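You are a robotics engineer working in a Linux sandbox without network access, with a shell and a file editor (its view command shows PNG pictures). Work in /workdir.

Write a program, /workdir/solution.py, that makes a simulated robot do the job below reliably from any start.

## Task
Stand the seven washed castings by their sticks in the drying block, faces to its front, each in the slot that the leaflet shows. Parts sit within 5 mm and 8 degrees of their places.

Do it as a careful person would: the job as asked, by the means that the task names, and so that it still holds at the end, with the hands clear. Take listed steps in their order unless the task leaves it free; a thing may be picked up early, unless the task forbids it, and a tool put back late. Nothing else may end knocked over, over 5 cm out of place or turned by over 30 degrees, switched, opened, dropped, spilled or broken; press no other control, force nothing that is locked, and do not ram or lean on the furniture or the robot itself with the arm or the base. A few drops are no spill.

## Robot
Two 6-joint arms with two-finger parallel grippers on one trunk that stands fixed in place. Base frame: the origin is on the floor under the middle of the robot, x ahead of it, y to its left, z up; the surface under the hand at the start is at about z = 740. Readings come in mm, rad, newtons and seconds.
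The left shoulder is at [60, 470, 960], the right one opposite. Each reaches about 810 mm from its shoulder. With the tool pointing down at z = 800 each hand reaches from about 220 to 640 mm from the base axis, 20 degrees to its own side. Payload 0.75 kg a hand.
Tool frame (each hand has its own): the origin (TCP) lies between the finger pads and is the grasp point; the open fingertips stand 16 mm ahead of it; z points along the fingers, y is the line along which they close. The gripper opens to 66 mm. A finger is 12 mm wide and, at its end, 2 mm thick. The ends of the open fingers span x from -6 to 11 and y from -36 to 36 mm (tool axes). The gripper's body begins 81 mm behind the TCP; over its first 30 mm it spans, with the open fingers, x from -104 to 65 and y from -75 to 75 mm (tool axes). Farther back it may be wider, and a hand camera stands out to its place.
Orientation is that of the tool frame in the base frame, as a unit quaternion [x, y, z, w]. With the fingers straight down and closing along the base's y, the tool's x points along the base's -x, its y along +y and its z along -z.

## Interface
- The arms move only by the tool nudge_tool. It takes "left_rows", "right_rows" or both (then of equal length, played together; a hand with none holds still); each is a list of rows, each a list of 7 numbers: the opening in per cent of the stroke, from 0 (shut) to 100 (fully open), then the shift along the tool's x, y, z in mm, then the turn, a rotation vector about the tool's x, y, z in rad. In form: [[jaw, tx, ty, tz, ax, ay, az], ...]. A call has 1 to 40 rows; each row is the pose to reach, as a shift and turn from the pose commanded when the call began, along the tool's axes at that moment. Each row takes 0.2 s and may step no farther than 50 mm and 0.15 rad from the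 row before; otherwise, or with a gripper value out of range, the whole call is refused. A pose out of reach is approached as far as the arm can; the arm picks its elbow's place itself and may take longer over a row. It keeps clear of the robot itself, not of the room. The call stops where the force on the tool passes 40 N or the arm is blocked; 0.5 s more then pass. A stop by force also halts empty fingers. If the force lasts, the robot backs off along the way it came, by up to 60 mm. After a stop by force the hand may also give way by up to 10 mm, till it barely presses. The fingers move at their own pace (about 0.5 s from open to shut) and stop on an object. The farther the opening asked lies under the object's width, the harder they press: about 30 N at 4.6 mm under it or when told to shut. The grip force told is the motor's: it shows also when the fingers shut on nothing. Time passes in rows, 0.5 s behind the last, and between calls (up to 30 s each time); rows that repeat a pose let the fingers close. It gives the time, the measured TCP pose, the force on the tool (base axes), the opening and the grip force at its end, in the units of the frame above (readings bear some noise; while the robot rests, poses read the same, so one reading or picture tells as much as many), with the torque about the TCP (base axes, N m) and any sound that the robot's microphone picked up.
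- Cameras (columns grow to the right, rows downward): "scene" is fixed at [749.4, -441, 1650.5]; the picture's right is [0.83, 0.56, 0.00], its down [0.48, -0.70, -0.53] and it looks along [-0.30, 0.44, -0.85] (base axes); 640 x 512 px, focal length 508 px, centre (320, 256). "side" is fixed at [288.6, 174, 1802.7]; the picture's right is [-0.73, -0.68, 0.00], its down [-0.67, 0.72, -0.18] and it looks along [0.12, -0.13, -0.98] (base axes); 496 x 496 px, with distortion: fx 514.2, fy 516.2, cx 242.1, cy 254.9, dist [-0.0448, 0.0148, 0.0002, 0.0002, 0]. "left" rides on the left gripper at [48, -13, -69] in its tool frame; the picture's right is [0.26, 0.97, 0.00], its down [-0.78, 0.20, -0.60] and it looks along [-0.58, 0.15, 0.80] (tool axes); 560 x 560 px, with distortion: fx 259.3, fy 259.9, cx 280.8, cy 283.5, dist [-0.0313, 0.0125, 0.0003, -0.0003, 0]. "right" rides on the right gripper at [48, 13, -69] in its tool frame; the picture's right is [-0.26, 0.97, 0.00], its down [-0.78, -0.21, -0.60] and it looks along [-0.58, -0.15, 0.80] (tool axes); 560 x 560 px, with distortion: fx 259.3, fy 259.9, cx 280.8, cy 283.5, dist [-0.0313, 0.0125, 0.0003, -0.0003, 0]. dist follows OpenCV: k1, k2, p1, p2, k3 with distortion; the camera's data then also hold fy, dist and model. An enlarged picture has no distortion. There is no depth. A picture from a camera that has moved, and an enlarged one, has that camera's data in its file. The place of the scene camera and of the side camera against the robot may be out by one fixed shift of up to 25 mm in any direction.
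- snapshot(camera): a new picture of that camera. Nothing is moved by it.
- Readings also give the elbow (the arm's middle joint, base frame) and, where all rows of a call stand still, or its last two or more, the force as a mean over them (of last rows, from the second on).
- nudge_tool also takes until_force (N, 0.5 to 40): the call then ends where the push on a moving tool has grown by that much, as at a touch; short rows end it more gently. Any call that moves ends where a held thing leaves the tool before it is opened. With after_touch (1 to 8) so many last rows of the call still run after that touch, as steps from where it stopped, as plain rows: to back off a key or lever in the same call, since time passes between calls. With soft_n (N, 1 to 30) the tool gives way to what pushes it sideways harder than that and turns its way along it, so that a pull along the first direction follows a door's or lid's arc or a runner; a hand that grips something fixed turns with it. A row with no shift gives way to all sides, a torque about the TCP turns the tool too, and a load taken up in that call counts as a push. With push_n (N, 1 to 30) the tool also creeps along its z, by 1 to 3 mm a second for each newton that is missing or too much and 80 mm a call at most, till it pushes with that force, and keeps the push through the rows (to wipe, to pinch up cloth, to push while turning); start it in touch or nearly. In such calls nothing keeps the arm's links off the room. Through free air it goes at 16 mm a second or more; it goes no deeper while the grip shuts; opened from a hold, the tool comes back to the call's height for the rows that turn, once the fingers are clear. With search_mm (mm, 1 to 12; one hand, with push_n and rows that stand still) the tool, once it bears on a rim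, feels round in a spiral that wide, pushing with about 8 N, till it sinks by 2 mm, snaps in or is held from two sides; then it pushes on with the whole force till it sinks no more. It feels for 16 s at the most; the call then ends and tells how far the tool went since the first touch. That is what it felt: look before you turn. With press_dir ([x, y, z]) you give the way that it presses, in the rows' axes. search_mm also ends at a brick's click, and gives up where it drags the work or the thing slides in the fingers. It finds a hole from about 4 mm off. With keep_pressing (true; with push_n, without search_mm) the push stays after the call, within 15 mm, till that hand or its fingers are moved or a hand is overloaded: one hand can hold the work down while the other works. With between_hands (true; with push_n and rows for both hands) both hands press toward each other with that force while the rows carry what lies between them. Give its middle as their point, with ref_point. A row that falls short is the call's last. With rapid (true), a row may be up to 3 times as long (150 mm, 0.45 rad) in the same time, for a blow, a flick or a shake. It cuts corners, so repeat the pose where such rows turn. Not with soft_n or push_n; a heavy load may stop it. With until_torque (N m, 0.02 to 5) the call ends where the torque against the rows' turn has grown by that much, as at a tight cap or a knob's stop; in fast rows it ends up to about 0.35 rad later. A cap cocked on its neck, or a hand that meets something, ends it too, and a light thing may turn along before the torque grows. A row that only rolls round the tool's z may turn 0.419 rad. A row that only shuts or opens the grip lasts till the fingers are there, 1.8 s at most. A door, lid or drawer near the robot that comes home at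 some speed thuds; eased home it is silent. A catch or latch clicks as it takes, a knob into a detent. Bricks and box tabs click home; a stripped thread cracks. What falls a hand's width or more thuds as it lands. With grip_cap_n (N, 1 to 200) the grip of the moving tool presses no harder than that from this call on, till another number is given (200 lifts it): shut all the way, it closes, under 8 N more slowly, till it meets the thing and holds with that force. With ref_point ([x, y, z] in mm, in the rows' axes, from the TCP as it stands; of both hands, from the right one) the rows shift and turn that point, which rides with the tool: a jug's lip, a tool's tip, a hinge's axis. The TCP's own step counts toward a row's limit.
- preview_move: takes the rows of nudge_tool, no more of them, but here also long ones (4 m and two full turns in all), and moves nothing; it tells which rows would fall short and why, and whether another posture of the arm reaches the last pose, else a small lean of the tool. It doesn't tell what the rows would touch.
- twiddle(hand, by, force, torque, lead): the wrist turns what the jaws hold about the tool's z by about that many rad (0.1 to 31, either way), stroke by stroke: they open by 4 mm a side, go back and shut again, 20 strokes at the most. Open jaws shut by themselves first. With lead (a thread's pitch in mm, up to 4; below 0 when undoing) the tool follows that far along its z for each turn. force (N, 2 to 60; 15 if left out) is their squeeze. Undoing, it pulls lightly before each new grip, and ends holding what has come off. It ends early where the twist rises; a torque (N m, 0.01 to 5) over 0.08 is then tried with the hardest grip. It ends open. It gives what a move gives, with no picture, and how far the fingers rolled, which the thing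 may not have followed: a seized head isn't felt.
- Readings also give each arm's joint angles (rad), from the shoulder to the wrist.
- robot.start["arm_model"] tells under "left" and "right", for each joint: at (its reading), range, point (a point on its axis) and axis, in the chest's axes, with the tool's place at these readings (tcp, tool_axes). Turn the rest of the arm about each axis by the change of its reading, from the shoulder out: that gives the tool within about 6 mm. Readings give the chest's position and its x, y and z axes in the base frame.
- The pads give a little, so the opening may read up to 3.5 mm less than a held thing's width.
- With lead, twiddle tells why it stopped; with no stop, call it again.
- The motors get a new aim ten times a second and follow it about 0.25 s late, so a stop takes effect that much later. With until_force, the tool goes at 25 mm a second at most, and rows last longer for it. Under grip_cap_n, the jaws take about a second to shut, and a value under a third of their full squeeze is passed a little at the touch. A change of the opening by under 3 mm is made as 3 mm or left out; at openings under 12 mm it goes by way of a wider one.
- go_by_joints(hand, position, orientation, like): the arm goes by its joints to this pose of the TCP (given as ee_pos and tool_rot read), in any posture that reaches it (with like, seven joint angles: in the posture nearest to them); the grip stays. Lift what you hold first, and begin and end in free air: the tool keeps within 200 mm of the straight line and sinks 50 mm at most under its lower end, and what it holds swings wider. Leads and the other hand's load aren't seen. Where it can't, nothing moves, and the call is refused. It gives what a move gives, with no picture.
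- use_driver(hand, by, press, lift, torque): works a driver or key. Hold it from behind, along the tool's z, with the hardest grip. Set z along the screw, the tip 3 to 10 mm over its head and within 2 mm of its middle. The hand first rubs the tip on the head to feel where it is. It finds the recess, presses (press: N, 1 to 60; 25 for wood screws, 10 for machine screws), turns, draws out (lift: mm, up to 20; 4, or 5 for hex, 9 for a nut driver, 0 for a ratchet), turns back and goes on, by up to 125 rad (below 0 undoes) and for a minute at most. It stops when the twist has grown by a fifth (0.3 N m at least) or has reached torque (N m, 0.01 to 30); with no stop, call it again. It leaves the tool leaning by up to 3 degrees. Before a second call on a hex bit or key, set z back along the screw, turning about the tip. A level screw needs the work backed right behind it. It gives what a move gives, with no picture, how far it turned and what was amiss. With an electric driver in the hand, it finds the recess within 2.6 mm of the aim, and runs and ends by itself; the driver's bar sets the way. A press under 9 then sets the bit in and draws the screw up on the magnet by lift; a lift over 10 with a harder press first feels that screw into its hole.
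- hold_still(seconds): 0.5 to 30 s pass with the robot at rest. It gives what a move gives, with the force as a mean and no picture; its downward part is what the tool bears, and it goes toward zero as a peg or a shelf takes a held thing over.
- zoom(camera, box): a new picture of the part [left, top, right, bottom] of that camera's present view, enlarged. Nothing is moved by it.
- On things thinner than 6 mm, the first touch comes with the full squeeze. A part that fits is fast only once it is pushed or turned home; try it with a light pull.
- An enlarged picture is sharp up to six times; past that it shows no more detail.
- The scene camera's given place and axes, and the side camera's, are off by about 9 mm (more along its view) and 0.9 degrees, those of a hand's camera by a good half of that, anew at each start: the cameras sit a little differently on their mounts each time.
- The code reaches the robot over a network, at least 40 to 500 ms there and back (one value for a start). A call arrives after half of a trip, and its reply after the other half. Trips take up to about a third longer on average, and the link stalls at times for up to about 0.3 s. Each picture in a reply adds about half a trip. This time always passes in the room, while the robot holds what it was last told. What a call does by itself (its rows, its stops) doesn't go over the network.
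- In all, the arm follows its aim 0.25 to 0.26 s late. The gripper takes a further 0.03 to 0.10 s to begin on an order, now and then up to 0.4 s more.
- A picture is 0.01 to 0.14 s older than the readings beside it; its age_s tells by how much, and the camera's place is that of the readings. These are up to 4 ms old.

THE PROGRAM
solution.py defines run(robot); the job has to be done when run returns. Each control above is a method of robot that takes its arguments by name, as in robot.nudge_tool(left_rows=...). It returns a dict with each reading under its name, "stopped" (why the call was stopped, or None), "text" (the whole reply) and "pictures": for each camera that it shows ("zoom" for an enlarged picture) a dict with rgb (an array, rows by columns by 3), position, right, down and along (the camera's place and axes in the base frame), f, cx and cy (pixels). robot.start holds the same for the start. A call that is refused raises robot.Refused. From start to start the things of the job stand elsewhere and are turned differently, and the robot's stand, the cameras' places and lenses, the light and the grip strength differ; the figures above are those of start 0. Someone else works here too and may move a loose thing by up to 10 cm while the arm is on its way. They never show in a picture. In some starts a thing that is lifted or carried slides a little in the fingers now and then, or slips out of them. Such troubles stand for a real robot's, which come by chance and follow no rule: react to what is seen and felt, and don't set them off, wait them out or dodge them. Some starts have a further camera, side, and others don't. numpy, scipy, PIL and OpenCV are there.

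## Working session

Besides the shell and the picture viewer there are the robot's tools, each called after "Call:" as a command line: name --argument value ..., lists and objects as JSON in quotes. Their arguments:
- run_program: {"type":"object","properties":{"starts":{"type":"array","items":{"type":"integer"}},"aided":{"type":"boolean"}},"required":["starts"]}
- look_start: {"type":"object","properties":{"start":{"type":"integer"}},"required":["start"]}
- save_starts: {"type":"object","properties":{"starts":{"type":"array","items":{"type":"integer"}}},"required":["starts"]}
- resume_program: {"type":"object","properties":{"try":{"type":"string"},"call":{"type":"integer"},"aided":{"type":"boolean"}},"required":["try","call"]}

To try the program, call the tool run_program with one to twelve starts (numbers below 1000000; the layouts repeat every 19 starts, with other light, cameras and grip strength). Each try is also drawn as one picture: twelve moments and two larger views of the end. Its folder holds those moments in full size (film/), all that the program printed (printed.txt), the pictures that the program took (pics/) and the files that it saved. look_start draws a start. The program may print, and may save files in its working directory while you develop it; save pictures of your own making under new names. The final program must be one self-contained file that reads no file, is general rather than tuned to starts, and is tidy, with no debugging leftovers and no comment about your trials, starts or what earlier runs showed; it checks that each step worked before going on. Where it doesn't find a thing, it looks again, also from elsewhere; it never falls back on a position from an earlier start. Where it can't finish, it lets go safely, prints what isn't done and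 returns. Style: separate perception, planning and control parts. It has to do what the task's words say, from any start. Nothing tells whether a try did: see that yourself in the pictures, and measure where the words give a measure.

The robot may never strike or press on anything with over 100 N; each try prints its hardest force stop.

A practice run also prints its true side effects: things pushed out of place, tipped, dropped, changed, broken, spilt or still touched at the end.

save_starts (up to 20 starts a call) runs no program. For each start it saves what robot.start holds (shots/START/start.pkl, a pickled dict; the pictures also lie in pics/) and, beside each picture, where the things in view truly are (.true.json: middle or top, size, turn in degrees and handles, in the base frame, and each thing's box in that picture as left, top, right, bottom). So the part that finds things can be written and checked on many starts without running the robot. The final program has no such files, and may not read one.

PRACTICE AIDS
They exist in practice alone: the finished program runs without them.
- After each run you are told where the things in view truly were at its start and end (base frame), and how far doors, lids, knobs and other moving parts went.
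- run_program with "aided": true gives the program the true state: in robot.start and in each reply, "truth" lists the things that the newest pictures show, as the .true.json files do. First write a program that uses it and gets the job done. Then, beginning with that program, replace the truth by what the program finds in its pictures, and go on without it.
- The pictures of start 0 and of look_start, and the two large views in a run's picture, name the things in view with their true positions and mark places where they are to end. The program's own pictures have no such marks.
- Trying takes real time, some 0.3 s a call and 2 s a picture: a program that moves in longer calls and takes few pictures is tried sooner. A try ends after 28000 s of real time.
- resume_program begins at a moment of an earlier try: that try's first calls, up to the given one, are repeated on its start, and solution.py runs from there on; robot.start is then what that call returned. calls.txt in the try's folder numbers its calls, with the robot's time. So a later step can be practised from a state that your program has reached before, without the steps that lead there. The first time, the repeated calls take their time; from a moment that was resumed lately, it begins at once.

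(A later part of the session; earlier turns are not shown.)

```bash
cd /workdir && cat src/36_find.py src/38_held.py
```

```text
# ---- finding the castings and the block --------------------------------------------------------------

MAP_STEP = 2.0


def top_map(views, colours, z, centre, half):
    """A map of the plane at height z: +1 where the views show a colour, -1 where they don't, 0 where none looks."""
    corner = np.asarray(centre) - half
    cells = np.moveaxis(np.mgrid[:int(2 * half[0] / MAP_STEP), :int(2 * half[1] / MAP_STEP)], 0, -1)
    points = at_height(corner + MAP_STEP * cells, z)
    total, weights = np.zeros(points.shape[:2] + (len(colours),)), np.full(points.shape[:2], 1e-3)
    for view in views:
        weight = view.sees(points) * unit(view.pose[:3, 3] - points)[..., 2] ** 4
        maps = np.stack([likeness(view, colour) for colour in colours], axis=-1)
        total += weight[..., None] * (2 * view.sample(maps, view.project(points)) - 1)
        weights += weight
    return np.float32(total / weights[..., None]), corner


def stencil(patches, channels, yaw):
    """A pattern that rewards each patch's colour within it and punishes that colour just around it."""
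    turned = [np.asarray(outline) @ turn((0, 0, yaw))[:2, :2].T / MAP_STEP for _, outline, _ in patches]
    corner = np.floor(np.vstack(turned).min(axis=0)) - 5
    size = np.int32(np.vstack(turned).max(axis=0) - corner + 6)
    pattern = np.zeros((*size, channels), np.float32)
    for (channel, _, weight), outline in zip(patches, turned):
        fine = cv2.fillPoly(np.zeros(4 * size, np.float32), [np.int32(4 * (outline - corner)[:, ::-1] + 2)], 1)
        inside = cv2.resize(fine, tuple(size[::-1]), interpolation=cv2.INTER_AREA)
        around = cv2.dilate(inside, np.ones((7, 7))) - cv2.dilate(inside, np.ones((2, 2)))
        pattern[..., channel] += weight / 2 * (inside / inside.sum() - around / around.sum())
    return pattern, corner


def best_match(views, patches, z, centre, half, yaws):
    """The level pose at which patches of (colour, outline, weight) match the views best, and how well (up to 1)."""
    colours = sorted({colour for colour, _, _ in patches})
    patches = [(colours.index(colour), outline, weight) for colour, outline, weight in patches]
    extent = np.linalg.norm(np.vstack([outline for _, outline, _ in patches]), axis=1).max() + 16
    ground, origin = top_map(views, colours, z, centre, np.asarray(half) + extent)
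    best = (-1.0, None)
    for yaw in yaws:
        pattern, corner = stencil(patches, len(colours), yaw)
        scores = cv2.matchTemplate(ground, pattern, cv2.TM_CCORR)
        places = origin + MAP_STEP * (np.moveaxis(np.indices(scores.shape), 0, -1) - corner)
        scores[(np.abs(places - centre) > half).any(axis=-1)] = -1
        cell = np.unravel_index(np.argmax(scores), scores.shape)
        if scores[cell] > best[0]:
            best = (scores[cell], flat(*places[cell], yaw))
    return best


def ground_height(points):
    """The height of the table, the board or a rail under these points."""
    heights = np.where((np.abs(points[:, :2]) < BOARD_HALF).all(axis=1), BOARD_Z, TABLE_Z)
    for outline in rail_outlines():
        heights[((points[:, :2] > outline[0]) & (points[:, :2] < outline[2])).all(axis=1)] = RAIL_Z
    return heights


def resting(casting, pose, shift=0.0):
    """The pose of a casting that lies face up here, tilted as it would come to rest that much farther along its stick."""
    level = flat(*pose[:2, 3], yaw_of(pose))
    under = np.vstack([at_height(along_line(casting.outline, 3.0)[0], STICK_HALF_THICK),
                       at_height(along_line(stick_outline(STICK_LENGTH), 3.0)[0], -STICK_HALF_THICK)])
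    moments = cv2.moments(np.float32(casting.outline))
    balance = 0.88 * moments["m10"] / moments["m00"] + 0.12 * STICK_LENGTH / 2
    height, pitch, roll = linprog([1, balance, 0], -np.c_[np.ones(len(under)), under[:, :2]],
                                  under[:, 2] - ground_height(apply(level, under + (shift, 0, 0))), bounds=(None, None)).x
    return level @ frame((0, 0, height), turn((np.arctan(roll), -np.arctan(pitch), 0)))


def tilt_of(pose):
    return np.arccos(np.clip(pose[2, 2], -1, 1))


def silhouette(outline, bottom, top, step, margin, eye, closed=True):
    """Edge points of a plate's outline as seen from eye: on its top, or at its bottom where its side shows."""
    points, ways = edges_of(outline, top, step, margin, closed)
    points[np.cross(ways, eye - points)[:, 2] < 0, 2] = bottom
    return points, ways


def stick_silhouette(length, eye):
    """Edge points of a stick, closer together at its tip."""
    return joined(silhouette(outline, -STICK_HALF_THICK, STICK_HALF_THICK, step, 0.0, eye, closed=False)
                  for outline, step in ((stick_outline(length), 2.0), (stick_outline(length)[4:-4], 0.45)))


def fit_lying(view, casting, pose, reaches):
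    """Fit a lying casting's outline and its stick's to a view.  Gives its pose and the shares of both that fit."""
    def model(points, ways):
        return lambda change: (apply(moved_about(pose, 50, change), points), ways @ pose[:3, :3].T, view.pose)

    eye = apply(inverse(pose), view.pose[:3, 3])
    groups = [(view, tint(view, casting.colour), 0.3, model(*silhouette(casting.outline, STICK_HALF_THICK, FACE_Z, 3.0, 0.8, eye))),
              (view, view.tone * np.float32([0.15, 1, 1]), 0.07, model(*stick_silhouette(STICK_CLEAN - 4, eye)))]
    freedom = 0.03 if tilt_of(pose) < 0.2 * DEG and abs(pose[2, 3] - RAIL_Z) < 2 else 1.5
    doubt = spread_of((4, 4, freedom), np.array([freedom, freedom, 4]) * DEG)
    change, _, shares = fit_edges(groups, doubt, reaches, noise=(0.6, 0.15))
    return moved_about(pose, 50, change), np.array(shares)


def fit_casting(view, casting, pose):
    """Refine the pose of a lying casting, trying each way in which it may rest there.  None if it isn't there."""
    for reaches in ((7.0, 3.5, 2.0), (3.0, 1.5, 0.8, 0.6)):
        starts = []
        for shift in (0, -5, 5):
            start = resting(casting, pose, shift)
            if all(abs(tilt_of(start) - tilt_of(other)) > 2 * DEG for other in starts):
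                starts.append(start)
        fits = [fit_lying(view, casting, start, reaches) for start in starts]
        pose, shares = max(fits, key=lambda fit: fit[1] @ (0.3, 1) - 0.15 * (tilt_of(fit[0]) > 3 * DEG))
    trace("fit casting", pose[:3, 3].round(1), (turn_vector(pose[:3, :3]) / DEG).round(1), [np.round(f[1], 2) for f in fits])
    return pose if shares[1] > 0.45 else None


def match_casting(views, casting, centre, half, yaws):
    """How well a casting, face up with its stick's tip within half of centre, matches the views at best, and where."""
    patches = [(casting.colour, casting.outline, 0.55), ("stick", stick_outline(STICK_CLEAN), 0.35),
               ("wash", rectangle((casting.stick_top - 9, 0), np.array([8, STICK_HALF_WIDTH])), 0.1)]
    score, pose = best_match(views, patches, RAIL_Z + 3, centre, half, yaws)
    trace("match", casting.name, round(score, 2), pose[:2, 3], round(yaw_of(pose) / DEG))
    return score, resting(casting, pose, -3)


def without_things(view, things):
    """A view in which things, each given by points of its hull, count as unseen."""
    view = view.at(view.pose)
    view.clear = view.clear.copy()
    for points in things:
        cv2.fillConvexPoly(view.clear, cv2.convexHull(np.int32(view.project(points))), 0)
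    return view


def find_castings(views, castings):
    """The poses of those of these castings that the views show lying, the surest taken first."""
    found = {}
    for yaws, least in ((np.arange(-24, 25, 4), 0.58), (np.arange(0, 360, 5), 0.42)):
        matches = {}
        while len(found) < len(castings):
            for casting in set(castings) - set(found) - set(matches):
                matches[casting] = match_casting(views, casting, (0, 0), BOARD_HALF + (110, 80), yaws * DEG)
            casting = max(matches, key=lambda casting: matches[casting][0])
            score, pose = matches.pop(casting)
            if score < least:
                break
            found[casting] = pose
            views = [without_things(view, [apply(pose, at_height(casting.outline, FACE_Z)),
                                           apply(pose, at_height(stick_outline(casting.stick_top), 0.0))]) for view in views]
            matches = {other: match for other, match in matches.items() if np.linalg.norm(match[1][:2, 3] - pose[:2, 3]) > 60}
    return found


def joined(edges):
    return tuple(np.vstack(column) for column in zip(*edges))


def dot_of(casting):
    return np.add(casting.slot, (0, DOT_OFFSET))


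def block_groups(view, block, poses):
    """The groups for fit_edges that show the block; poses(change) gives the block's pose and the camera's."""
    eye, top = apply(inverse(block), view.pose[:3, 3]), BLOCK_Z + MARK_THICKNESS
    frames = joined(silhouette(rectangle(casting.slot, SLOT_FRAME_HALF), BLOCK_Z, top, 1.2, 0.8, eye) for casting in CASTINGS)
    dots = joined(edges_of(circle(dot_of(casting), DOT_RADIUS / np.cos(np.pi / 28), count=29), top, 9.0, closed=False)
                  for casting in CASTINGS)
    rim = edges_of(rectangle((0, 0), BLOCK_HALF), BLOCK_Z, 5.0, 3.0)

    def model(points, ways):
        shown = view.sees(apply(block, points))

        def edges(change):
            pose, camera = poses(change)
            return apply(pose, points[shown]), ways[shown] @ pose[:3, :3].T, camera
        return edges if shown.sum() > 8 else None

    groups = [(view, -view.rgb[..., 0], 10, model(*frames)), (view, view.rgb, 15, model(*dots)), (view, view.rgb, 15, model(*rim))]
    return [group for group in groups if group[3] is not None]


def search_block_marks(view, block, reach):
    """The shift of the camera, within reach (x, y, z), at which the slots' frames and dots best cover their colours."""
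    marks = []
    for casting in CASTINGS:
        ring = [along_line(rectangle(casting.slot, SLOT_FRAME_HALF + out), 12.0)[0] for out in (-1.3, 2.5)]
        marks += [("frame", *ring), (casting.colour + " dot", *(circle(dot_of(casting), r, count=7)[1:] for r in (4.5, 10.0)))]
    maps = {colour: likeness(view, colour) * view.clear for colour in {"block", *(mark[0] for mark in marks)}}

    def scores(shifts):
        def cover(colour, points):
            return view.sample(maps[colour], view.project(apply(block, at_height(points, BLOCK_Z)) - shifts[:, None])).mean(axis=1)
        return sum(cover(colour, inside) * cover("block", around) for colour, inside, around in marks)

    best = np.zeros(3)
    for half, step in ((np.asarray(reach), np.array([3.0, 2.5, 1.5])), (np.full(3, 3.0), np.full(3, 0.6))):
        shifts = best + np.array(list(itertools.product(*(np.arange(-h, h + s, s) for h, s in zip(half, step)))))
        found = scores(shifts)
        best = shifts[np.argmax(found)]
    trace("block marks", best, found.max())
    return best if found.max() > 0.9 else None


def locate_at_block(view, block, doubt):
    """The camera's pose from the marks on the block, and its covariance.  doubt is that of the view's own pose."""
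    start = view.pose
    if np.sqrt(np.diag(doubt)[:3].max()) > 1.5:
        shift = search_block_marks(view, block, np.clip(5 * np.sqrt(np.diag(doubt)[:3]), 6, 22))
        if shift is None:
            return None
        start = nudged(start, np.r_[shift, 0, 0, 0])
    groups = block_groups(view.at(start), block, lambda change: (block, nudged(start, change)))
    if len(groups) < 2:
        return None
    change, spread, shares = fit_edges(groups, 4 * doubt + spread_of(1.0, 0.3 * DEG), (3.0, 2.0, 1.2, 0.7, 0.5), noise=0.12)
    trace("block shares", np.round(shares, 2))
    return (nudged(start, change), 9 * spread) if np.mean(shares[:2]) > 0.35 else None


def match_block(views, centre, half, yaws):
    """The block's rough pose, or None."""
    patches = [("block", rectangle((0, 0), BLOCK_HALF), 0.6)]
    patches += [("block", rectangle(casting.slot, SLOT_FRAME_HALF), -0.03) for casting in CASTINGS]
    patches += [("brick", circle(dot_of(casting), DOT_RADIUS), 0.06)
                for casting in CASTINGS if casting.colour == "brick"]
    score, pose = best_match(views, patches, BLOCK_Z, centre, half, yaws)
    trace("match block", score)
    return pose if score > 0.08 else None


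def find_block(views, centre, half, yaws):
    """The block's pose from views whose own poses are known, or None."""
    pose = match_block(views, centre, half, yaws)
    if pose is None:
        return None
    groups = [group for view in views for group in block_groups(view, pose, lambda c, view=view: (nudged(pose, c), view.pose))]
    if not groups:
        return None
    change, _, shares = fit_edges(groups, spread_of((5, 5, 0.05), np.array([1e-3, 1e-3, 2]) * DEG), (5.0, 2.5, 1.5), noise=0.5)
    trace("block shares", np.round(shares, 2))
    return nudged(pose, change) if np.median(shares) > 0.5 else None


# ---- the casting in the hand and in its slot -----------------------------------------------------------

# How far a stick's pose is in doubt as the pads close on it, and afterwards, when it can only swing about them.
CLOSING_DOUBT = spread_of((2.0, 1.0, 0.02), np.array([0.1, 0.02, 2.0]) * DEG)
SWING_DOUBT = spread_of((0.03, 0.3, 0.03), np.array([0.3, 3.0, 1.0]) * DEG)
SLIGHT_SWING = 2 * DEG
# At this lean (see lean_of) a held stick points at the camera, and hardly shows.
END_ON = -60 * DEG


def gripped_at(held):
    """How far from its tip the pads hold a stick; held is the casting's pose in the tool frame."""
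    return apply(inverse(held), PAD)[0]


def between_pads(held):
    """A stick's pose in the tool frame once the closing pads have centred it and turned it square."""
    along = gripped_at(held)
    point = apply(held, (along, 0, 0)) * (1, 0, 1)
    return frame(point, pointing((0, 0, 0), lean_of(held))[:3, :3].T) @ frame((-along, 0, 0))


def moved_about(pose, along, change):
    """A casting's pose after a change, in its own axes, about a point that far along its stick."""
    return pose @ frame((along, 0, 0)) @ nudged(np.eye(4), change) @ frame((-along, 0, 0))


def fit_held(view, held, doubt, reaches=(2.5, 1.2, 0.6, 0.3)):
    """Refine a casting's pose in the tool frame from a view, in that frame, of its stick.  None if it isn't there.

    Light and blur make the stick look a little wider or narrower, so its width is left free.
    """
    along = gripped_at(held)
    points, ways = stick_silhouette(along - 4, apply(inverse(held), view.pose[:3, 3]))
    outward, shafts = np.cross(ways, (0, 0, 1)), points[:, 0] > 2 * STICK_HALF_WIDTH

    def model(chosen):
        def edges(change):
            pose = moved_about(held, along, change[:6])
            return apply(pose, (points + change[6] * outward)[chosen]), ways[chosen] @ pose[:3, :3].T, view.pose
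        return edges

    groups = [(view, view.rgb, 8, model(chosen)) for chosen in (shafts, ~shafts)]
    change, _, shares = fit_edges(groups, block_diag(doubt, 0.15 ** 2), reaches, noise=0.08)
    trace("held", (change * [1, 1, 1, 57.3, 57.3, 57.3, 1]).round(2), np.round(shares, 2))
    return moved_about(held, along, change[:6]) if shares[0] > 0.5 and shares[1] > 0.35 else None


def still_held(view, held):
    """A casting's pose in the tool frame if its stick lies as it was gripped, but for a slight swing; else None."""
    found = fit_held(view, held, SWING_DOUBT)
    return found if found is not None and abs(lean_of(found) - lean_of(held)) < SLIGHT_SWING else None


def swung(held, angle):
    return moved_about(held, gripped_at(held), np.r_[0, 0, 0, 0, angle, 0])


def held_alike(held, other):
    """Whether two holds are so alike that a casting is laid down the same way from both."""
    return abs(lean_of(held) - lean_of(other)) < 15 * DEG and abs(gripped_at(held) - gripped_at(other)) < 8


def search_held(view, casting, held):
    """The rough pose of a casting that may have slid along its stick or swung about the pads."""
    along, stick = gripped_at(held), likeness(view, "held stick")
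    slopes = [ndimage.gaussian_filter(view.tone * np.float32([0.4, 1, 1]), (1, 1, 0), order=order)
              for order in ((0, 1, 0), (1, 0, 0))]
    points, ways = joined([edges_of(stick_outline(STICK_CLEAN), 0.0, 1.5, closed=False),
                           edges_of(casting.outline, STICK_HALF_THICK, 3.0)])
    on_stick = points[:, 2] == 0
    spacing = np.where(on_stick, np.where(points[:, 0] < STICK_HALF_WIDTH, 1.0, 1.5), 3.0)
    slides = np.arange(18, 76, 1.5) - along
    points = points - slides[:, None, None] * (1, 0, 0)

    def support(pose):
        pixels = view.project(apply(pose, points))
        steps = view.project(apply(pose, points + ways)) - pixels
        across = view.sample(slopes[0], pixels) * steps[..., 1:] - view.sample(slopes[1], pixels) * steps[..., :1]
        lengths = np.linalg.norm(steps, axis=-1)
        inside = view.sample(stick, view.project(apply(pose, points + 2 * np.cross((0, 0, 1), ways))))
        edge = np.minimum(np.linalg.norm(across, axis=-1) / 0.04, lengths) * np.where(on_stick, 0.3 + 0.7 * inside, 0.65)
        return ((edge - 0.4 * lengths) * spacing * (view.sample(view.clear, pixels) > 0.99)).sum(axis=1)

    poses = [swung(held, lean_of(held) - lean) for lean in np.arange(-150, 76, 3.0) * DEG]
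    scores = np.array([support(pose) for pose in poses])
    swing, slide = np.unravel_index(np.argmax(scores), scores.shape)
    trace("search held", round(slides[slide], 1), round(lean_of(poses[swing]) / DEG), round(scores.max()))
    if scores.max() < 25:
        return swung(held, lean_of(held) - END_ON)
    return poses[swing] @ frame((-slides[slide], 0, 0))


def fit_shaft(view, pose, low, high):
    """Refine a casting's pose from its stick's sides, between these distances from the tip.  None if they aren't there."""
    points, ways = stick_silhouette(high, apply(inverse(pose), view.pose[:3, 3]))
    points, ways = points[points[:, 0] > low], ways[points[:, 0] > low]

    def edges(change):
        moved = moved_about(pose, high, change)
        return apply(moved, points), ways @ moved[:3, :3].T, view.pose

    doubt = spread_of((0.01, 1.0, 1.0), np.array([0.5, 2.5, 2.0]) * DEG)
    change, _, shares = fit_edges([(view, view.rgb, 8, edges)], doubt, (2.0, 1.0, 0.5, 0.3), noise=0.06)
    trace("shaft", (change * [1, 1, 1, 57.3, 57.3, 57.3]).round(2), np.round(shares, 2))
    return moved_about(pose, high, change) if shares[0] > 0.5 else None


def stands_in_slot(view, block, casting):
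    """Whether a view shows the casting's outline where it belongs: upright, and down in its slot."""
    pose = standing(block, casting)
    points, ways = silhouette(casting.outline, STICK_HALF_THICK, FACE_Z, 2.5, 0.8, apply(inverse(pose), view.pose[:3, 3]))

    def edges(change):
        moved = moved_about(pose, SLOT_DEPTH, change)
        return apply(moved, points), ways @ moved[:3, :3].T, view.pose

    doubt = spread_of((4.0, 1.0, 1.0), np.array([2.0, 1.5, 2.0]) * DEG)
    change, _, (share,) = fit_edges([(view, view.rgb, 15, edges)], doubt, (6.0, 3.0, 1.5, 1.0), noise=0.4)
    trace("standing", (change * [1, 1, 1, 57.3, 57.3, 57.3]).round(2), np.round(share, 2))
    return share > 0.68 and abs(change[0]) < 5 and np.abs(change[3:]).max() < 8 * DEG


def find_standing(views, block):
    """The castings that the views show standing in their slots."""
    def stands(casting):
        outline = apply(standing(block, casting), at_height(along_line(casting.outline, 5.0)[0], FACE_Z))
        best = sorted(views, key=lambda view: abs(view.pose[1, 3] - outline[:, 1].mean()) / 500 - view.sees(outline).mean())
        return any(stands_in_slot(view, block, casting) for view in best[:2])

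    return frozenset(filter(stands, CASTINGS))


def find_scene(views, stood):
    """What the views show, or None without the block.  Castings that stood before still do, unless they are seen lying."""
    block = find_block(views, (0, 0), np.array([200, 300]), np.arange(-20, 21, 2) * DEG)
    if block is None:
        return None
    seen = find_standing(views, block)
    hulls = [apply(standing(block, casting), np.vstack(casting_points(casting))) for casting in seen | stood]
    lying = find_castings([without_things(view, hulls) for view in views], [casting for casting in CASTINGS if casting not in seen])
    return functools.reduce(Scene.with_standing, (seen | stood) - set(lying), Scene(block, lying))
```

```bash
cd /workdir && cat src/40_chain.py src/45_room.py src/50_plan.py
```

```text
# ======================================================================================================
# Planning
# ======================================================================================================

GRIP_OPENING = 24.0
TIP_CLEARANCE = 2.5
SHALLOWEST_GRIP = 13.5
STANDING_GRIP = (41.0, 63.0)
SPARE_REACH = 8.0
HOVER = 110.0
SLOT_LOOKS = ((28.0, 55.0), (40.0, 95.0))
REST_REACH = 104.0
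RELAY_COST = 4.0


class Chain:
    """An arm's six joints, in the robot's base frame.  With all of them at zero the arm points straight up."""
    USED = [0, 1, 3, 4, 5, 6]

    def __init__(self, model, chest):
        self.limits = np.array(model["range"], float)[self.USED]
        self.points = np.array(model["point"], float)[self.USED] + chest
        self.axes = unit(np.array(model["axis"], float)[self.USED])
        u, _, vt = np.linalg.svd(np.transpose(model["tool_axes"]))
        self.tool = frame(np.add(model["tcp"], chest), u @ vt)
        self.tool, self.points, self.axes = self.forward(-np.array(model["at"])[self.USED])
        self.upper, self.fore = self.points[2] - self.points[1], self.points[4] - self.points[2]
        self.hand = np.linalg.norm(self.tool[:3, 3] - self.points[4])
        self.reach = np.linalg.norm(self.upper) + np.linalg.norm(self.fore)

    def forward(self, joints):
        """The tool's pose, and a point and the direction of each joint's axis."""
        pose, points, axes = np.eye(4), [], []
        for point, axis, angle in zip(self.points, self.axes, joints):
            points.append(apply(pose, point))
            axes.append(pose[:3, :3] @ axis)
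            rotation = turn(axis * angle)
            pose = pose @ frame(point - rotation @ point, rotation)
        return pose @ self.tool, np.array(points), np.array(axes)

    def pose(self, joints):
        return self.forward(joints)[0]

    def jacobian(self, joints):
        pose, points, axes = self.forward(joints)
        return pose, np.vstack([np.cross(axes, pose[:3, 3] - points).T, axes.T])

    def loads(self, joints):
        """The moment of the arm's own weight about each joint, in kg m."""
        pose, points, axes = self.forward(joints)
        middles = (points[1:3].mean(axis=0), points[2:5:2].mean(axis=0), apply(pose, (0, 0, -130)))
        moments = [mass * (np.cross(middle - points, (0, 0, -1)) * axes).sum(axis=1) * (np.arange(6) < carriers)
                   for middle, mass, carriers in zip(middles, (0.8, 0.9, 1.0), (2, 3, 6))]
        return sum(moments) / 1000

    def polish(self, target, joints):
        for _ in range(8):
            pose, jacobian = self.jacobian(joints)
            step = np.linalg.lstsq(jacobian, difference(target, pose), rcond=1e-6)[0]
            joints = joints + step * min(1.0, 0.3 / max(np.abs(step).max(), 1e-9))
            if np.abs(step).max() < 1e-4:
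                break
        return joints

    def spare_reach(self, target):
        """How much farther from the shoulder the wrist could be."""
        return self.reach - np.linalg.norm(target[:3, 3] - self.hand * target[:3, 2] - self.points[1])

    def solve(self, target):
        """The joints, with the elbow up and the wrist bent forward, that put the tool at target; or None."""
        wrist = target[:3, 3] - self.hand * target[:3, 2] - self.points[1]
        upper, fore, span = (np.linalg.norm(v) for v in (self.upper, self.fore, wrist))
        if not 150 < span < upper + fore - 2:
            return None
        heading, pitch = np.arctan2(wrist[1], wrist[0]), np.arctan2(np.hypot(*wrist[:2]), wrist[2])
        shoulder = pitch - np.arccos((upper ** 2 + span ** 2 - fore ** 2) / (2 * upper * span)) - np.arctan2(*self.upper[::2])
        forearm = pitch + np.arccos((fore ** 2 + span ** 2 - upper ** 2) / (2 * fore * span))
        rest = (turn((0, 0, heading)) @ turn((0, forearm, 0))).T @ target[:3, :3]
        joints = np.array([heading, shoulder, forearm - shoulder, np.arctan2(rest[1, 2], rest[0, 2]),
                           np.arccos(np.clip(rest[2, 2], -1, 1)), np.arctan2(rest[2, 1], -rest[2, 0])])
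        joints = self.polish(target, joints * self.axes[:, 1:].sum(axis=1).round())
        within = (joints > self.limits[:, 0] + 0.03) & (joints < self.limits[:, 1] - 0.03)
        return joints if within.all() and joints[4] > 0.15 else None


def paced(chain, path, pace):
    """A path of joints cut into rows of at most pace mm and a matching turn, with a soft start and end."""
    path = np.array(path)
    poses = [chain.pose(joints) for joints in path]
    lengths = [max(np.linalg.norm(b[:3, 3] - a[:3, 3]), 330 * np.linalg.norm(difference(b, a)[3:]), 330 * np.abs(q - p).max(), 1e-6)
               for a, b, p, q in zip(poses, poses[1:], path, path[1:])]
    marks = np.r_[0, np.cumsum(lengths)]
    count = int(np.ceil(marks[-1] / pace)) + (2 if marks[-1] > pace else 0)
    speeds = np.minimum(np.minimum(np.arange(count), np.arange(count)[::-1]) + 1, 3)
    stops = marks[-1] * np.cumsum(speeds) / speeds.sum()
    return list(np.column_stack([np.interp(stops, marks, column) for column in path.T]))


def pointing(position, lean=0.0, yaw=0.0):
    """A tool pose with the fingers down and closing along y; with a lean they point back, towards the robot."""
    return frame(position, turn((0, 0, yaw)) @ turn((0, lean, 0)) @ np.diag([-1.0, 1.0, -1.0]))


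def standing(block, casting, height=-SLOT_DEPTH, before=0.0):
    """A casting's pose with the face to the block's front and the stick's tip that high over, and before, its slot."""
    return block @ frame((casting.slot[0] - before, casting.slot[1], BLOCK_Z + height), turn((0, -np.pi / 2, 0)))


def lean_of(held):
    """The tool's lean at which a casting that is held like this lies level."""
    return np.arctan2(-held[2, 0], -held[0, 0])


def grip_pose(pose, along, lean, pad=PAD):
    """The tool's pose that pinches a lying stick's edges that far from its tip, with the fingertips off the board."""
    tool = pose @ pointing((along, 0, 0), lean) @ frame(-pad)
    tips = np.vstack([on_finger(FINGER_OUTLINE, GRIP_OPENING, side) for side in (1, -1)])
    too_low = max(0.0, BOARD_Z + TIP_CLEARANCE - apply(tool, tips)[:, 2].min())
    return tool @ frame((0, 0, too_low / tool[2, 2]))


def backed(tool, height, slope=0.55):
    """The tool's pose on its way up from a stick: it draws back towards the stick's tip as it rises."""
    back = unit(np.cross((0, 0, 1), tool[:3, 1]))
    return nudged(tool, np.r_[slope * max(0.0, height - 18) * back + (0, 0, height), 0, 0, 0])


def line_between(*poses):
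    """Poses, close together, on the straight lines through these."""
    line = []
    for start, end in zip(poses, poses[1:]):
        change = difference(end, start)
        count = int(max(np.linalg.norm(change[:3]) / 20, np.linalg.norm(change[3:]) / 0.12)) + 1
        line += [nudged(start, change * (k + 1) / count) for k in range(count)]
    return line


class Piece:
    """A convex part of the hand or its load, and the room that it needs."""

    def __init__(self, corners, room):
        hull = ConvexHull(corners)
        self.corners, self.room = hull.points[hull.vertices], room
        self.planes = np.unique(hull.equations.round(4), axis=0)

    def gap(self, points):
        return (points @ self.planes[:, :3].T + self.planes[:, 3]).max(axis=1).min(initial=np.inf) - self.room


@functools.lru_cache(None)
def hand_pieces(opening):
    def corners(sections):
        return np.array([(x, y, z) for z, *spans in sections for x in spans[:2] for y in spans[2:]], float)
    return ([Piece(on_finger(corners(sections), opening, side), room) for room, sections in FINGER_PIECES for side in (1, -1)]
            + [Piece(corners(sections), room) for room, sections in HAND_PIECES])


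@functools.lru_cache(None)
def casting_points(casting):
    """Points on a casting's outline, at its back and its face, and then on its stick."""
    outline = along_line(casting.outline, 5.0)[0]
    return (np.vstack([at_height(outline, z) for z in (STICK_HALF_THICK, FACE_Z)]),
            at_height(along_line(rectangle((STICK_LENGTH / 2, 0), np.array([STICK_LENGTH / 2, STICK_HALF_WIDTH])), 4.0)[0], 0.0))


def load_piece(casting, *holds):
    """The space that a casting takes up in the tool frame if it is held in any of these ways."""
    return Piece(np.vstack([apply(held, np.vstack(casting_points(casting))) for held in holds]), 0.0)


@functools.lru_cache(None)
def fixed_points():
    """Points on the rails, and on the block in its own frame."""
    rails = np.vstack([at_height(along_line(outline, 4.0)[0], RAIL_Z) for outline in rail_outlines()])
    rings = [(0, 0), (0, 13), (0, 26), (13, 0), (26, 0), (39, 0)]
    return rails, np.vstack([at_height(along_line(rectangle((0, 0), BLOCK_HALF - inset), 7.0)[0], BLOCK_Z - depth)
                             for inset, depth in rings])


@dataclass
class Scene:
    """Where the block and the castings are, as far as known, and which of the castings stand in their slots."""
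    block: np.ndarray
    poses: dict
    done: frozenset = frozenset()

    def with_pose(self, casting, pose):
        return Scene(self.block, {**self.poses, casting: pose}, self.done - {casting})

    def with_standing(self, casting):
        return Scene(self.block, {**self.poses, casting: standing(self.block, casting)}, self.done | {casting})

    def without(self, casting):
        return Scene(self.block, {c: pose for c, pose in self.poses.items() if c != casting}, self.done - {casting})

    def obstacles(self):
        rails, block = fixed_points()
        return np.vstack([rails, apply(self.block, block),
                          *(apply(pose, np.vstack(casting_points(casting))) for casting, pose in self.poses.items())])


def spare_room(arm, tool, pieces, obstacles):
    """How much more room than they need the pieces have, with the tool at this pose."""
    near = apply(inverse(tool), obstacles[np.abs(obstacles[:, 1] - tool[1, 3]) < 170])
    corners = apply(tool, np.vstack([piece.corners for piece in pieces]))
    rooms = np.concatenate([np.full(len(piece.corners), piece.room) for piece in pieces])
    in_base = apply(inverse(arm.base()), corners)
    over_stand = np.maximum(in_base[:, 0] - STAND_X, in_base[:, 2] - STAND_Z)
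    return min((np.minimum(corners[:, 2] - BOARD_Z, over_stand) - rooms).min(), *(piece.gap(near) for piece in pieces))


def passable(arm, tools, pieces, obstacles):
    """Whether the arm reaches all these poses with room for its hand."""
    return (all(arm.spare_reach(tool) > SPARE_REACH for tool in tools)
            and all(spare_room(arm, tool, pieces, obstacles) > 0 for tool in tools)
            and all(arm.solve(tool) is not None for tool in tools))


def route(arm, goal, pieces, obstacles):
    """A way to the goal, straight or over the things in between; None if there is none."""
    start = arm.pose()
    wanted = min(15.0, *(spare_room(arm, tool, pieces, obstacles) - 3 for tool in (start, goal)))
    for height, back in itertools.product((0, 40, 90, 150), (0, 50)):
        detour = np.r_[-back, 0, height, 0, 0, 0]
        line = line_between(start, nudged(start, detour), nudged(goal, detour), goal)
        if all(spare_room(arm, tool, pieces, obstacles) > wanted and arm.solve(tool) is not None for tool in line):
            return line
    return None


# ---- choosing the next move --------------------------------------------------------------------------

@dataclass
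class Move:
    """An arm takes a casting by its stick and puts it in its slot or, given a rest, down on the rails."""
    arm: "Arm"
    casting: Casting
    along: float
    lean: float
    cost: float
    rest: np.ndarray = None

    def tool(self, pose):
        return grip_pose(pose, self.along, self.lean)


def grips(arms, casting, pose, alongs, leans):
    """The grips within reach, the best first: near the first along and lean, deep between the pads, not at full stretch."""
    moves = []
    for along, lean in itertools.product(alongs, np.array(leans) * DEG):
        tool = grip_pose(pose, along, lean)
        depth = apply(inverse(tool) @ pose, (along, 0, 0))[2]
        cost = ((along - alongs[0]) / (alongs[1] - alongs[0])) ** 2 + ((lean - leans[0] * DEG) / (leans[1] - leans[0]) / DEG) ** 2 / 2 + (depth - PAD[2]) / 2
        for arm in arms:
            spare = arm.spare_reach(tool)
            if spare > SPARE_REACH and depth < SHALLOWEST_GRIP:
                moves.append(Move(arm, casting, along, lean, cost + max(0.0, 25 - spare) / 15))
    return sorted(moves, key=lambda move: move.cost)


def can_come_down(scene, arm, casting, tool, pose):
    """Whether the hand can come down to this pose, at the stick of a casting that lies at pose, and go up again."""
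    obstacles = np.vstack([scene.obstacles, apply(pose, casting_points(casting)[0])])
    return passable(arm, [backed(tool, height) for height in (0, 18, 45, 75, HOVER)], hand_pieces(GRIP_OPENING), obstacles)


def way_up(scene, arm, tool):
    """Where a lift from this pose ends: as straight above it as there is room for, so that the load stays over the rails."""
    for slope in (0.0, 0.15, 0.3):
        if passable(arm, [backed(tool, height, slope) for height in (45, 75, HOVER)], hand_pieces(GRIP_OPENING), scene.obstacles):
            return backed(tool, HOVER, slope)
    return backed(tool, HOVER)


def can_stand(scene, arm, casting, held):
    """Whether the arm can stand a casting that it holds like this in its slot."""
    tools = [standing(scene.block, casting, *stage) @ inverse(held) for stage in ((-SLOT_DEPTH, 0), (10, 0), SLOT_LOOKS[0])]
    return (STANDING_GRIP[0] < gripped_at(held) < STANDING_GRIP[1] and -np.sin(38 * DEG) < held[2, 0] < 0
            and passable(arm, tools, hand_pieces(GRIP_OPENING), scene.obstacles))


def direct_move(scene, arms, casting, pose, alongs=(50, 45, 55, 60), leans=(25, 21, 17, 13, 29)):
    """The best move that takes a casting from this pose straight to its slot, or None."""
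    return next((move for move in grips(arms, casting, pose, alongs, leans)
                 if can_stand(scene, move.arm, casting, inverse(move.tool(pose)) @ pose)
                 and can_come_down(scene, move.arm, casting, move.tool(pose), pose)), None)


def still_fits(scene, move, planned):
    """Whether a move that was planned for a casting at one pose can be made where the casting lies now."""
    pose, others = scene.poses[move.casting], scene.without(move.casting)
    change, tool = difference(pose, planned), move.tool(pose)
    if np.linalg.norm(change[:3]) < 4 and np.linalg.norm(change[3:]) < 3 * DEG:
        return True
    return (apply(inverse(tool) @ pose, (move.along, 0, 0))[2] < SHALLOWEST_GRIP
            and can_come_down(others, move.arm, move.casting, tool, pose))


def free_rests(scene, casting, near_y, yaws=(0, 12, -12, 22, -22)):
    """The poses at which a casting can lie on the rails, each with a cost: small if straight and clear of other things."""
    others = at_height(scene.obstacles[len(fixed_points()[0]):, :2], RAIL_Z + FACE_Z / 2)
    body, rests = load_piece(casting, np.eye(4)), []
    for (near, far, right, left), yaw in itertools.product(RAILS, np.array(yaws) * DEG):
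        for y in np.arange(right + 10, left - 9, 10.0):
            pose = flat(far, y, yaw, RAIL_Z + STICK_HALF_THICK) @ frame((-REST_REACH, 0, 0))
            inside = min(y - right, left - y, pose[1, 3] - right, left - pose[1, 3], 25.0)
            if inside > 8:
                gap = min(25.0, body.gap(apply(inverse(pose), others[np.abs(others[:, 1] - y) < 110]) * (1, 1, 0)))
                if gap > 7:
                    rests.append((abs(yaw) / (15 * DEG) + (25 - gap) / 10 + (25 - inside) / 20 + abs(y - near_y) / 800, pose))
    return rests


def useful_rests(scene, arms, casting, rests):
    """Those rests from which a casting can go straight to its slot, the best first, with their costs raised by that move's."""
    level = flat(0, 0, 0, RAIL_Z + STICK_HALF_THICK)
    options = []
    for arm, (along, lean) in itertools.product(arms, ((50, 25), (50, 21), (50, 17), (45, 17), (45, 13))):
        tool = inverse(level) @ grip_pose(level, along, lean * DEG)
        if can_stand(scene, arm, casting, inverse(tool)):
            spares = [arm.spare_reach(pose @ tool) for _, pose in rests]
            options += [(cost + (25 - lean) ** 2 / 32 + max(0.0, 30 - spare) / 15, arm, pose, pose @ tool)
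                        for (cost, pose), spare in zip(rests, spares) if spare > SPARE_REACH + 5]
    for cost, arm, pose, tool in sorted(options, key=lambda option: option[0]):
        if can_come_down(scene, arm, casting, tool, pose):
            yield cost, pose


def carrying_move(scene, arms, casting, pose, rests):
    """The move that takes a casting from this pose to the first of these (cost, rest) that it can reach, or None."""
    moves = grips(arms, casting, pose, (50, 34, 58, 42, 26), (10, 25, 0, -10, -20, -30))
    checked = functools.lru_cache(None)(lambda k: can_come_down(scene, moves[k].arm, casting, moves[k].tool(pose), pose))
    for cost, rest in itertools.islice(rests, 40):
        for k, move in enumerate(moves):
            if checked(k) and can_come_down(scene, move.arm, casting, move.tool(rest), rest):
                return replace(move, cost=RELAY_COST + move.cost / 2 + cost, rest=rest)
    return None


def way_down(scene, arms, arm, casting, held, rest=None):
    """Where, and with which pose of the tool, an arm can lay down a casting that it holds like this; or None."""
    rests = sorted(free_rests(scene, casting, arm.pose()[1, 3], yaws=(0,)), key=lambda rated: rated[0])
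    choices = itertools.chain([] if rest is None else [(0, rest)], useful_rests(scene, arms, casting, rests), rests)
    along, level = gripped_at(held), np.clip(lean_of(held), -40 * DEG, 30 * DEG)
    for (_, pose), tilt in itertools.product(choices, (0, -10, 10, -20)):
        tool = grip_pose(pose, along, level + tilt * DEG, apply(held, (along, 0, 0)))
        if can_come_down(scene, arm, casting, tool, pose):
            return pose, tool
    return None


def best_move(scene, arms, casting):
    """The move that brings a casting to its slot, or that leaves it ready for that; None if there is none."""
    pose, others = scene.poses[casting], scene.without(casting)
    moves = [direct_move(others, arms, casting, pose)]
    if moves[0] is None or moves[0].cost > RELAY_COST + 1:
        moves.append(carrying_move(others, arms, casting, pose, useful_rests(others, arms, casting, free_rests(others, casting, pose[1, 3]))))
    return min(filter(None, moves), key=lambda move: move.cost, default=None)


def room_making_move(scene, arms, due):
    """A move along the rails after which some casting can be brought to its slot, or None."""
    for casting in due:
        others = scene.without(casting)
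        for rest in free_rests(others, casting, 0.0, yaws=(0,))[::2]:
            move = carrying_move(others, arms, casting, scene.poses[casting], [rest])
            if move and any(best_move(scene.with_pose(casting, move.rest), arms, other) for other in due):
                return move
    return None


def next_move(scene, arms, due):
    """The first move of the cheapest order in which these castings can be stood up; None if there is none."""
    due = [casting for casting in due if casting in scene.poses]

    @functools.lru_cache(None)
    def cheapest(left):
        after = functools.reduce(Scene.with_standing, set(due) - left, scene)
        best = (100.0 * len(left), None)
        for move in sorted(filter(None, (best_move(after, arms, casting) for casting in due if casting in left)),
                           key=lambda move: move.cost):
            if move.cost < best[0] - 1 and move.cost + cheapest(left - {move.casting})[0] < best[0] - 1:
                best = (move.cost + cheapest(left - {move.casting})[0], move)
        return best

    return cheapest(frozenset(due))[1] or room_making_move(scene, arms, due)
```

```bash
cd /workdir && cat src/60_arm.py
```

```text
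# ======================================================================================================
# Control
# ======================================================================================================

# How far each joint comes to rest from its aim after turning forward (first row) and back: unloaded, and per kg m.
SLACK = np.array([[-2.2, -5.3, -2.0, -1.4, -3.0, -2.8], [3.4, 11.3, 17.0, 1.7, 3.4, 3.6]]) / 1000
SAG = np.array([[0, 10.4, 0, 153, 150, 0], [0, 38.6, 0, 153, 150, 0]]) / 1000
RUN_UP = np.array([7, 14, 12, 14, 14, 14]) / 1000
SHAKE = np.array([4.5, 0, 12, 7, 9, 7]) / 1000
SHOULDER = np.array([0, 1.0, 0, 0, 0, 0])
PICTURE_SIZE = 560


class Trouble(Exception):
    """A step that didn't work."""


class Arm:
    """One arm with its hand and camera.

    Its readings are some degrees off, so it keeps an estimate of the base's place in the world and of each joint's
    offset, which every look at the mat or the block improves.  Its joints stick, so each aim is set off by the slack
    that the joint is known to have.
    """

    def __init__(self, robot, side):
        self.robot, self.side = robot, side
        self.sign = 1 if side == "left" else -1
        self.chain = Chain(robot.start["arm_model"][side], robot.start["chest position"])
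        self.joints = np.array(robot.start[f"{side}_joint angles"])[Chain.USED]
        self.read(robot.start)
        self.aim, self.trim = self.joints, np.zeros((2, 6))
        self.jaws, self.load = FULL_OPENING, None
        self.lens = View(robot.start["pictures"][side], np.eye(4))
        self.told_mount = inverse(self.chain.pose(self.joints)) @ picture_pose(robot.start["pictures"][side])
        self.mount = self.told_mount
        self.cast = None
        self.state = np.r_[-420.0, np.zeros(9)]
        self.doubt = np.diag(np.r_[60, 60, 3, np.array([3, 1.5, 2, 2, 3, 2, 2]) * DEG] ** 2)

    # ---- where the arm is ----

    def read(self, reply):
        told = frame(reply[f"{self.side}_ee_pos"], Rotation.from_quat(reply[f"{self.side}_tool_rot"]).as_matrix())
        self.joints = self.chain.polish(told, np.array(reply[f"{self.side}_joint angles"])[Chain.USED])
        self.opening, self.force = reply[f"{self.side}_opening"], np.array(reply[f"{self.side}_contact_force"])

    def base(self, state=None):
        x, y, z, yaw = (self.state if state is None else state)[:4]
        return flat(x, y, yaw, z)

    def pose_at(self, joints, state=None):
        state = self.state if state is None else state
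        return self.base(state) @ self.chain.pose(joints + state[4:])

    def pose(self):
        return self.pose_at(self.joints)

    def own_side(self, x, y, z, lean):
        """A pose in the base frame, with y counted to this arm's side and the lean in degrees."""
        return pointing((x, self.sign * y, z), lean * DEG)

    def solve(self, pose):
        """The joint readings at which the tool is at this pose, or None."""
        joints = self.chain.solve(inverse(self.base()) @ pose)
        return None if joints is None else joints - self.state[4:]

    def spare_reach(self, pose):
        return self.chain.spare_reach(inverse(self.base()) @ pose)

    def camera_slopes(self, state):
        camera = self.pose_at(self.joints, state) @ self.mount
        return camera, derivative(lambda s: difference(self.pose_at(self.joints, s) @ self.mount, camera), state,
                                  np.r_[np.full(3, 0.1), np.full(7, 1e-4)])

    def camera_doubt(self):
        slopes = self.camera_slopes(self.state)[1]
        return slopes @ self.doubt @ slopes.T

    def learn(self, seen, noise):
        """Take in a measured pose of the camera, unless it is beyond belief."""
        state = self.state
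        for _ in range(3):
            camera, slopes = self.camera_slopes(state)
            surprise = difference(seen, camera) + slopes @ (state - self.state)
            firmness = np.linalg.inv(slopes @ self.doubt @ slopes.T + noise)
            gain = self.doubt @ slopes.T @ firmness
            state = self.state + gain @ surprise
        trace("learn", self.side, (surprise * [1, 1, 1, 57.3, 57.3, 57.3]).round(2), round(surprise @ firmness @ surprise), (np.sqrt(np.diag(noise)) * [1, 1, 1, 57.3, 57.3, 57.3]).round(2))
        trace("fix", self.side, self.joints, seen, noise, self.mount)
        if surprise @ firmness @ surprise > 30:
            return False
        self.state, self.doubt = state, self.doubt - gain @ slopes @ self.doubt
        return True

    # ---- looking ----

    def box_around(self, points, margin=12):
        """The square part of the camera's picture that shows these points of the world."""
        pixels = np.clip(self.lens.at(self.pose() @ self.mount).project(points), 0, PICTURE_SIZE)
        size = np.clip(np.ptp(pixels, axis=0).max() + 2 * margin, 94, PICTURE_SIZE)
        corner = np.clip((pixels.min(axis=0) + pixels.max(axis=0) - size) / 2, 0, PICTURE_SIZE - size)
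        return [int(value) for value in (*corner, *(corner + size))]

    def picture(self, box=None):
        if box is None:
            picture = self.robot.snapshot(camera=self.side)["pictures"][self.side]
        else:
            picture = self.robot.zoom(camera=self.side, box=box)["pictures"]["zoom"]
        self.joints = self.chain.polish(picture_pose(picture) @ inverse(self.told_mount), self.joints)
        trace("picture", self, picture)
        return picture

    def look(self, box=None):
        view = View(self.picture(box), self.pose() @ self.mount)
        hide_fingers(view, self.mount, self.opening)
        set_tones(view, mat_colour(view) if self.cast is None else self.cast)
        return view

    def placed(self, view):
        """A view taken where the arm stands, at the camera's pose as it is now estimated."""
        return view.at(self.pose() @ self.mount)

    def fix_on_mat(self, view):
        """Learn where the arm is from a view of the mat."""
        found = locate_on_board(view, self.camera_doubt())
        return found is not None and self.learn(found[0], found[1] + spread_of(0.1, 0.03 * DEG))

    # ---- moving ----

    def call(self, control, **arguments):
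        try:
            reply = control(**arguments)
        except self.robot.Refused as refusal:
            raise Trouble(f"the {self.side} arm refused to move: {refusal}") from refusal
        self.read(reply)
        return reply

    def play(self, aims):
        """Command these joint aims, one a row, and complain if the robot stops."""
        poses = [self.chain.pose(aim) for aim in (self.aim, *aims)]
        steps = [np.linalg.norm(difference(b, a).reshape(2, 3), axis=1) / (45, 0.135) for a, b in zip(poses, poses[1:])]
        aims = np.vstack([np.linspace(a, b, int(step.max()) + 2)[1:] for a, b, step in zip((self.aim, *aims), aims, steps)])
        for batch in np.split(aims, range(40, len(aims), 40)):
            before, start = self.joints, inverse(self.chain.pose(self.aim))
            rows = [[100 * self.jaws / FULL_OPENING, *step[:3, 3].tolist(), *turn_vector(step[:3, :3]).tolist()]
                    for step in (start @ self.chain.pose(aim) for aim in batch)]
            reply = self.call(self.robot.nudge_tool, **{f"{self.side}_rows": rows})
            self.aim = self.joints if reply["stopped"] else batch[-1]
            self.doubt[4:, 4:] += np.diag((0.7 * DEG) ** 2 * np.abs(self.joints - before) + (0.02 * DEG) ** 2)
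            trace("play", self, reply)
            if reply["stopped"]:
                raise Trouble(f"the {self.side} arm was stopped: {reply['stopped']}")

    def aim_for(self, joints, ways):
        """The aim at which the joints come to rest here, after turning forward (1) or back (-1); 0 is in between."""
        forward, back = SLACK + SAG * self.chain.loads(joints) + self.trim
        return joints - (forward + back) / 2 - ways * (forward - back) / 2

    def follow(self, path, pace, touching=False):
        """Go along a path of joint readings, at most pace mm a row.  In free air, learn from how the joints miss its end."""
        path = np.array([self.joints, *paced(self.chain, [self.joints, *path], pace)])
        rows = np.arange(len(path))
        turns = path[np.minimum(rows + 2, rows[-1])] - path[np.maximum(rows - 3, 0)]
        aims = [self.aim_for(joints, np.tanh(turning / 0.002)) for joints, turning in zip(path, turns)]
        self.play(aims + aims[-1:])
        trace("follow", self.side, path[-1], turns[-1], self.joints, self.aim, self.trim, touching)
        if not touching:
            slid = np.array([turns[-1], -turns[-1]]) > 0.005
            self.trim = np.clip(self.trim + 0.7 * slid * (self.joints - path[-1]), -0.012, 0.012)

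    def joints_for(self, pose):
        joints = self.solve(pose)
        if joints is None:
            raise Trouble(f"the {self.side} arm can't reach that far")
        return joints

    def travel(self, poses, pace=30.0, touching=False):
        """Go through these poses by the joints."""
        self.follow([self.joints_for(pose) for pose in poses], pace, touching)

    def slide(self, *poses, pace=10.0, touching=False):
        """Go straight through these poses."""
        self.travel(line_between(self.pose(), *poses), pace, touching)

    def home_in(self, goal, near_enough):
        """Come down to the goal with a run-up of every joint, again and again till near_enough() says so."""
        joints = self.joints_for(goal)
        turns = joints - self.joints_for(raised(goal, 8))
        for _ in range(8):
            self.follow([joints - np.sign(turns) * np.maximum(np.abs(turns), RUN_UP)], 8)
            self.follow([joints], 6)
            if near_enough():
                return True
        return False

    def shoulder_way(self, point):
        """How a point of the tool moves for each rad that the shoulder alone bends forward."""
        return (apply(self.pose_at(self.joints + 0.001 * SHOULDER), point) - apply(self.pose(), point)) / 0.001

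    def bow(self, point, drop):
        """Lower a point of the tool by the shoulder alone.  The other joints stay stuck, so its way is exactly known."""
        self.play([self.aim - SHOULDER * drop / self.shoulder_way(point)[2]] * 2)

    def bow_to(self, height, slack):
        """Bow until the tool is no more than slack over this height.  Gives whether it got there."""
        for _ in range(4):
            if self.pose()[2, 3] < height + slack:
                break
            self.bow(np.zeros(3), self.pose()[2, 3] - height)
        trace("bow to", round(self.pose()[2, 3] - height, 1))
        return self.pose()[2, 3] < height + slack

    def press(self, goal):
        """Press down towards a pose.  All joints but the shoulder shake, so that they give way to what guides the load."""
        aim = self.aim_for(self.joints_for(goal), SHOULDER)
        self.play([aim + side * SHAKE for side in (0, 1, 1, -1, -1, 1, 1, -1, -1, 0, 0)])

    def relax(self):
        """Stop pressing on whatever the hand touches."""
        self.play([self.aim_for(self.joints, 0)] * 2)

    def holds_something(self):
        return self.jaws == 0 and self.opening > 0.5

    def set_jaws(self, opening, rows=1):
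        self.jaws = opening
        self.play([self.aim] * rows)

    def let_go(self, opening):
        self.load = None
        self.set_jaws(opening, 2)

    def set_down(self, height, opening):
        """The last way to be rid of a load: go straight down until it touches, or the tool is at this height, and let go."""
        while self.pose()[2, 3] > height + 5:
            last = self.pose()[2, 3]
            self.slide(raised(self.pose(), max(height - last, -12)), pace=4, touching=True)
            if self.pose()[2, 3] > last - 3:
                break
        self.relax()
        self.let_go(opening)

    def regain_aim(self):
        """After a stop the robot's aim is only roughly known; a move by the joints makes it known again."""
        self.jump(self.chain.pose(self.joints))

    def jump(self, pose):
        """Go by the joints to a pose of the base frame, in free air."""
        joints = self.chain.solve(pose)
        if joints is None:
            raise Trouble(f"the {self.side} arm can't reach that far")
        self.call(self.robot.go_by_joints, hand=self.side, position=pose[:3, 3].tolist(),
                  orientation=Rotation.from_matrix(pose[:3, :3]).as_quat().tolist(), like=np.insert(joints, 2, 0.0).tolist())
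        self.aim = joints
```

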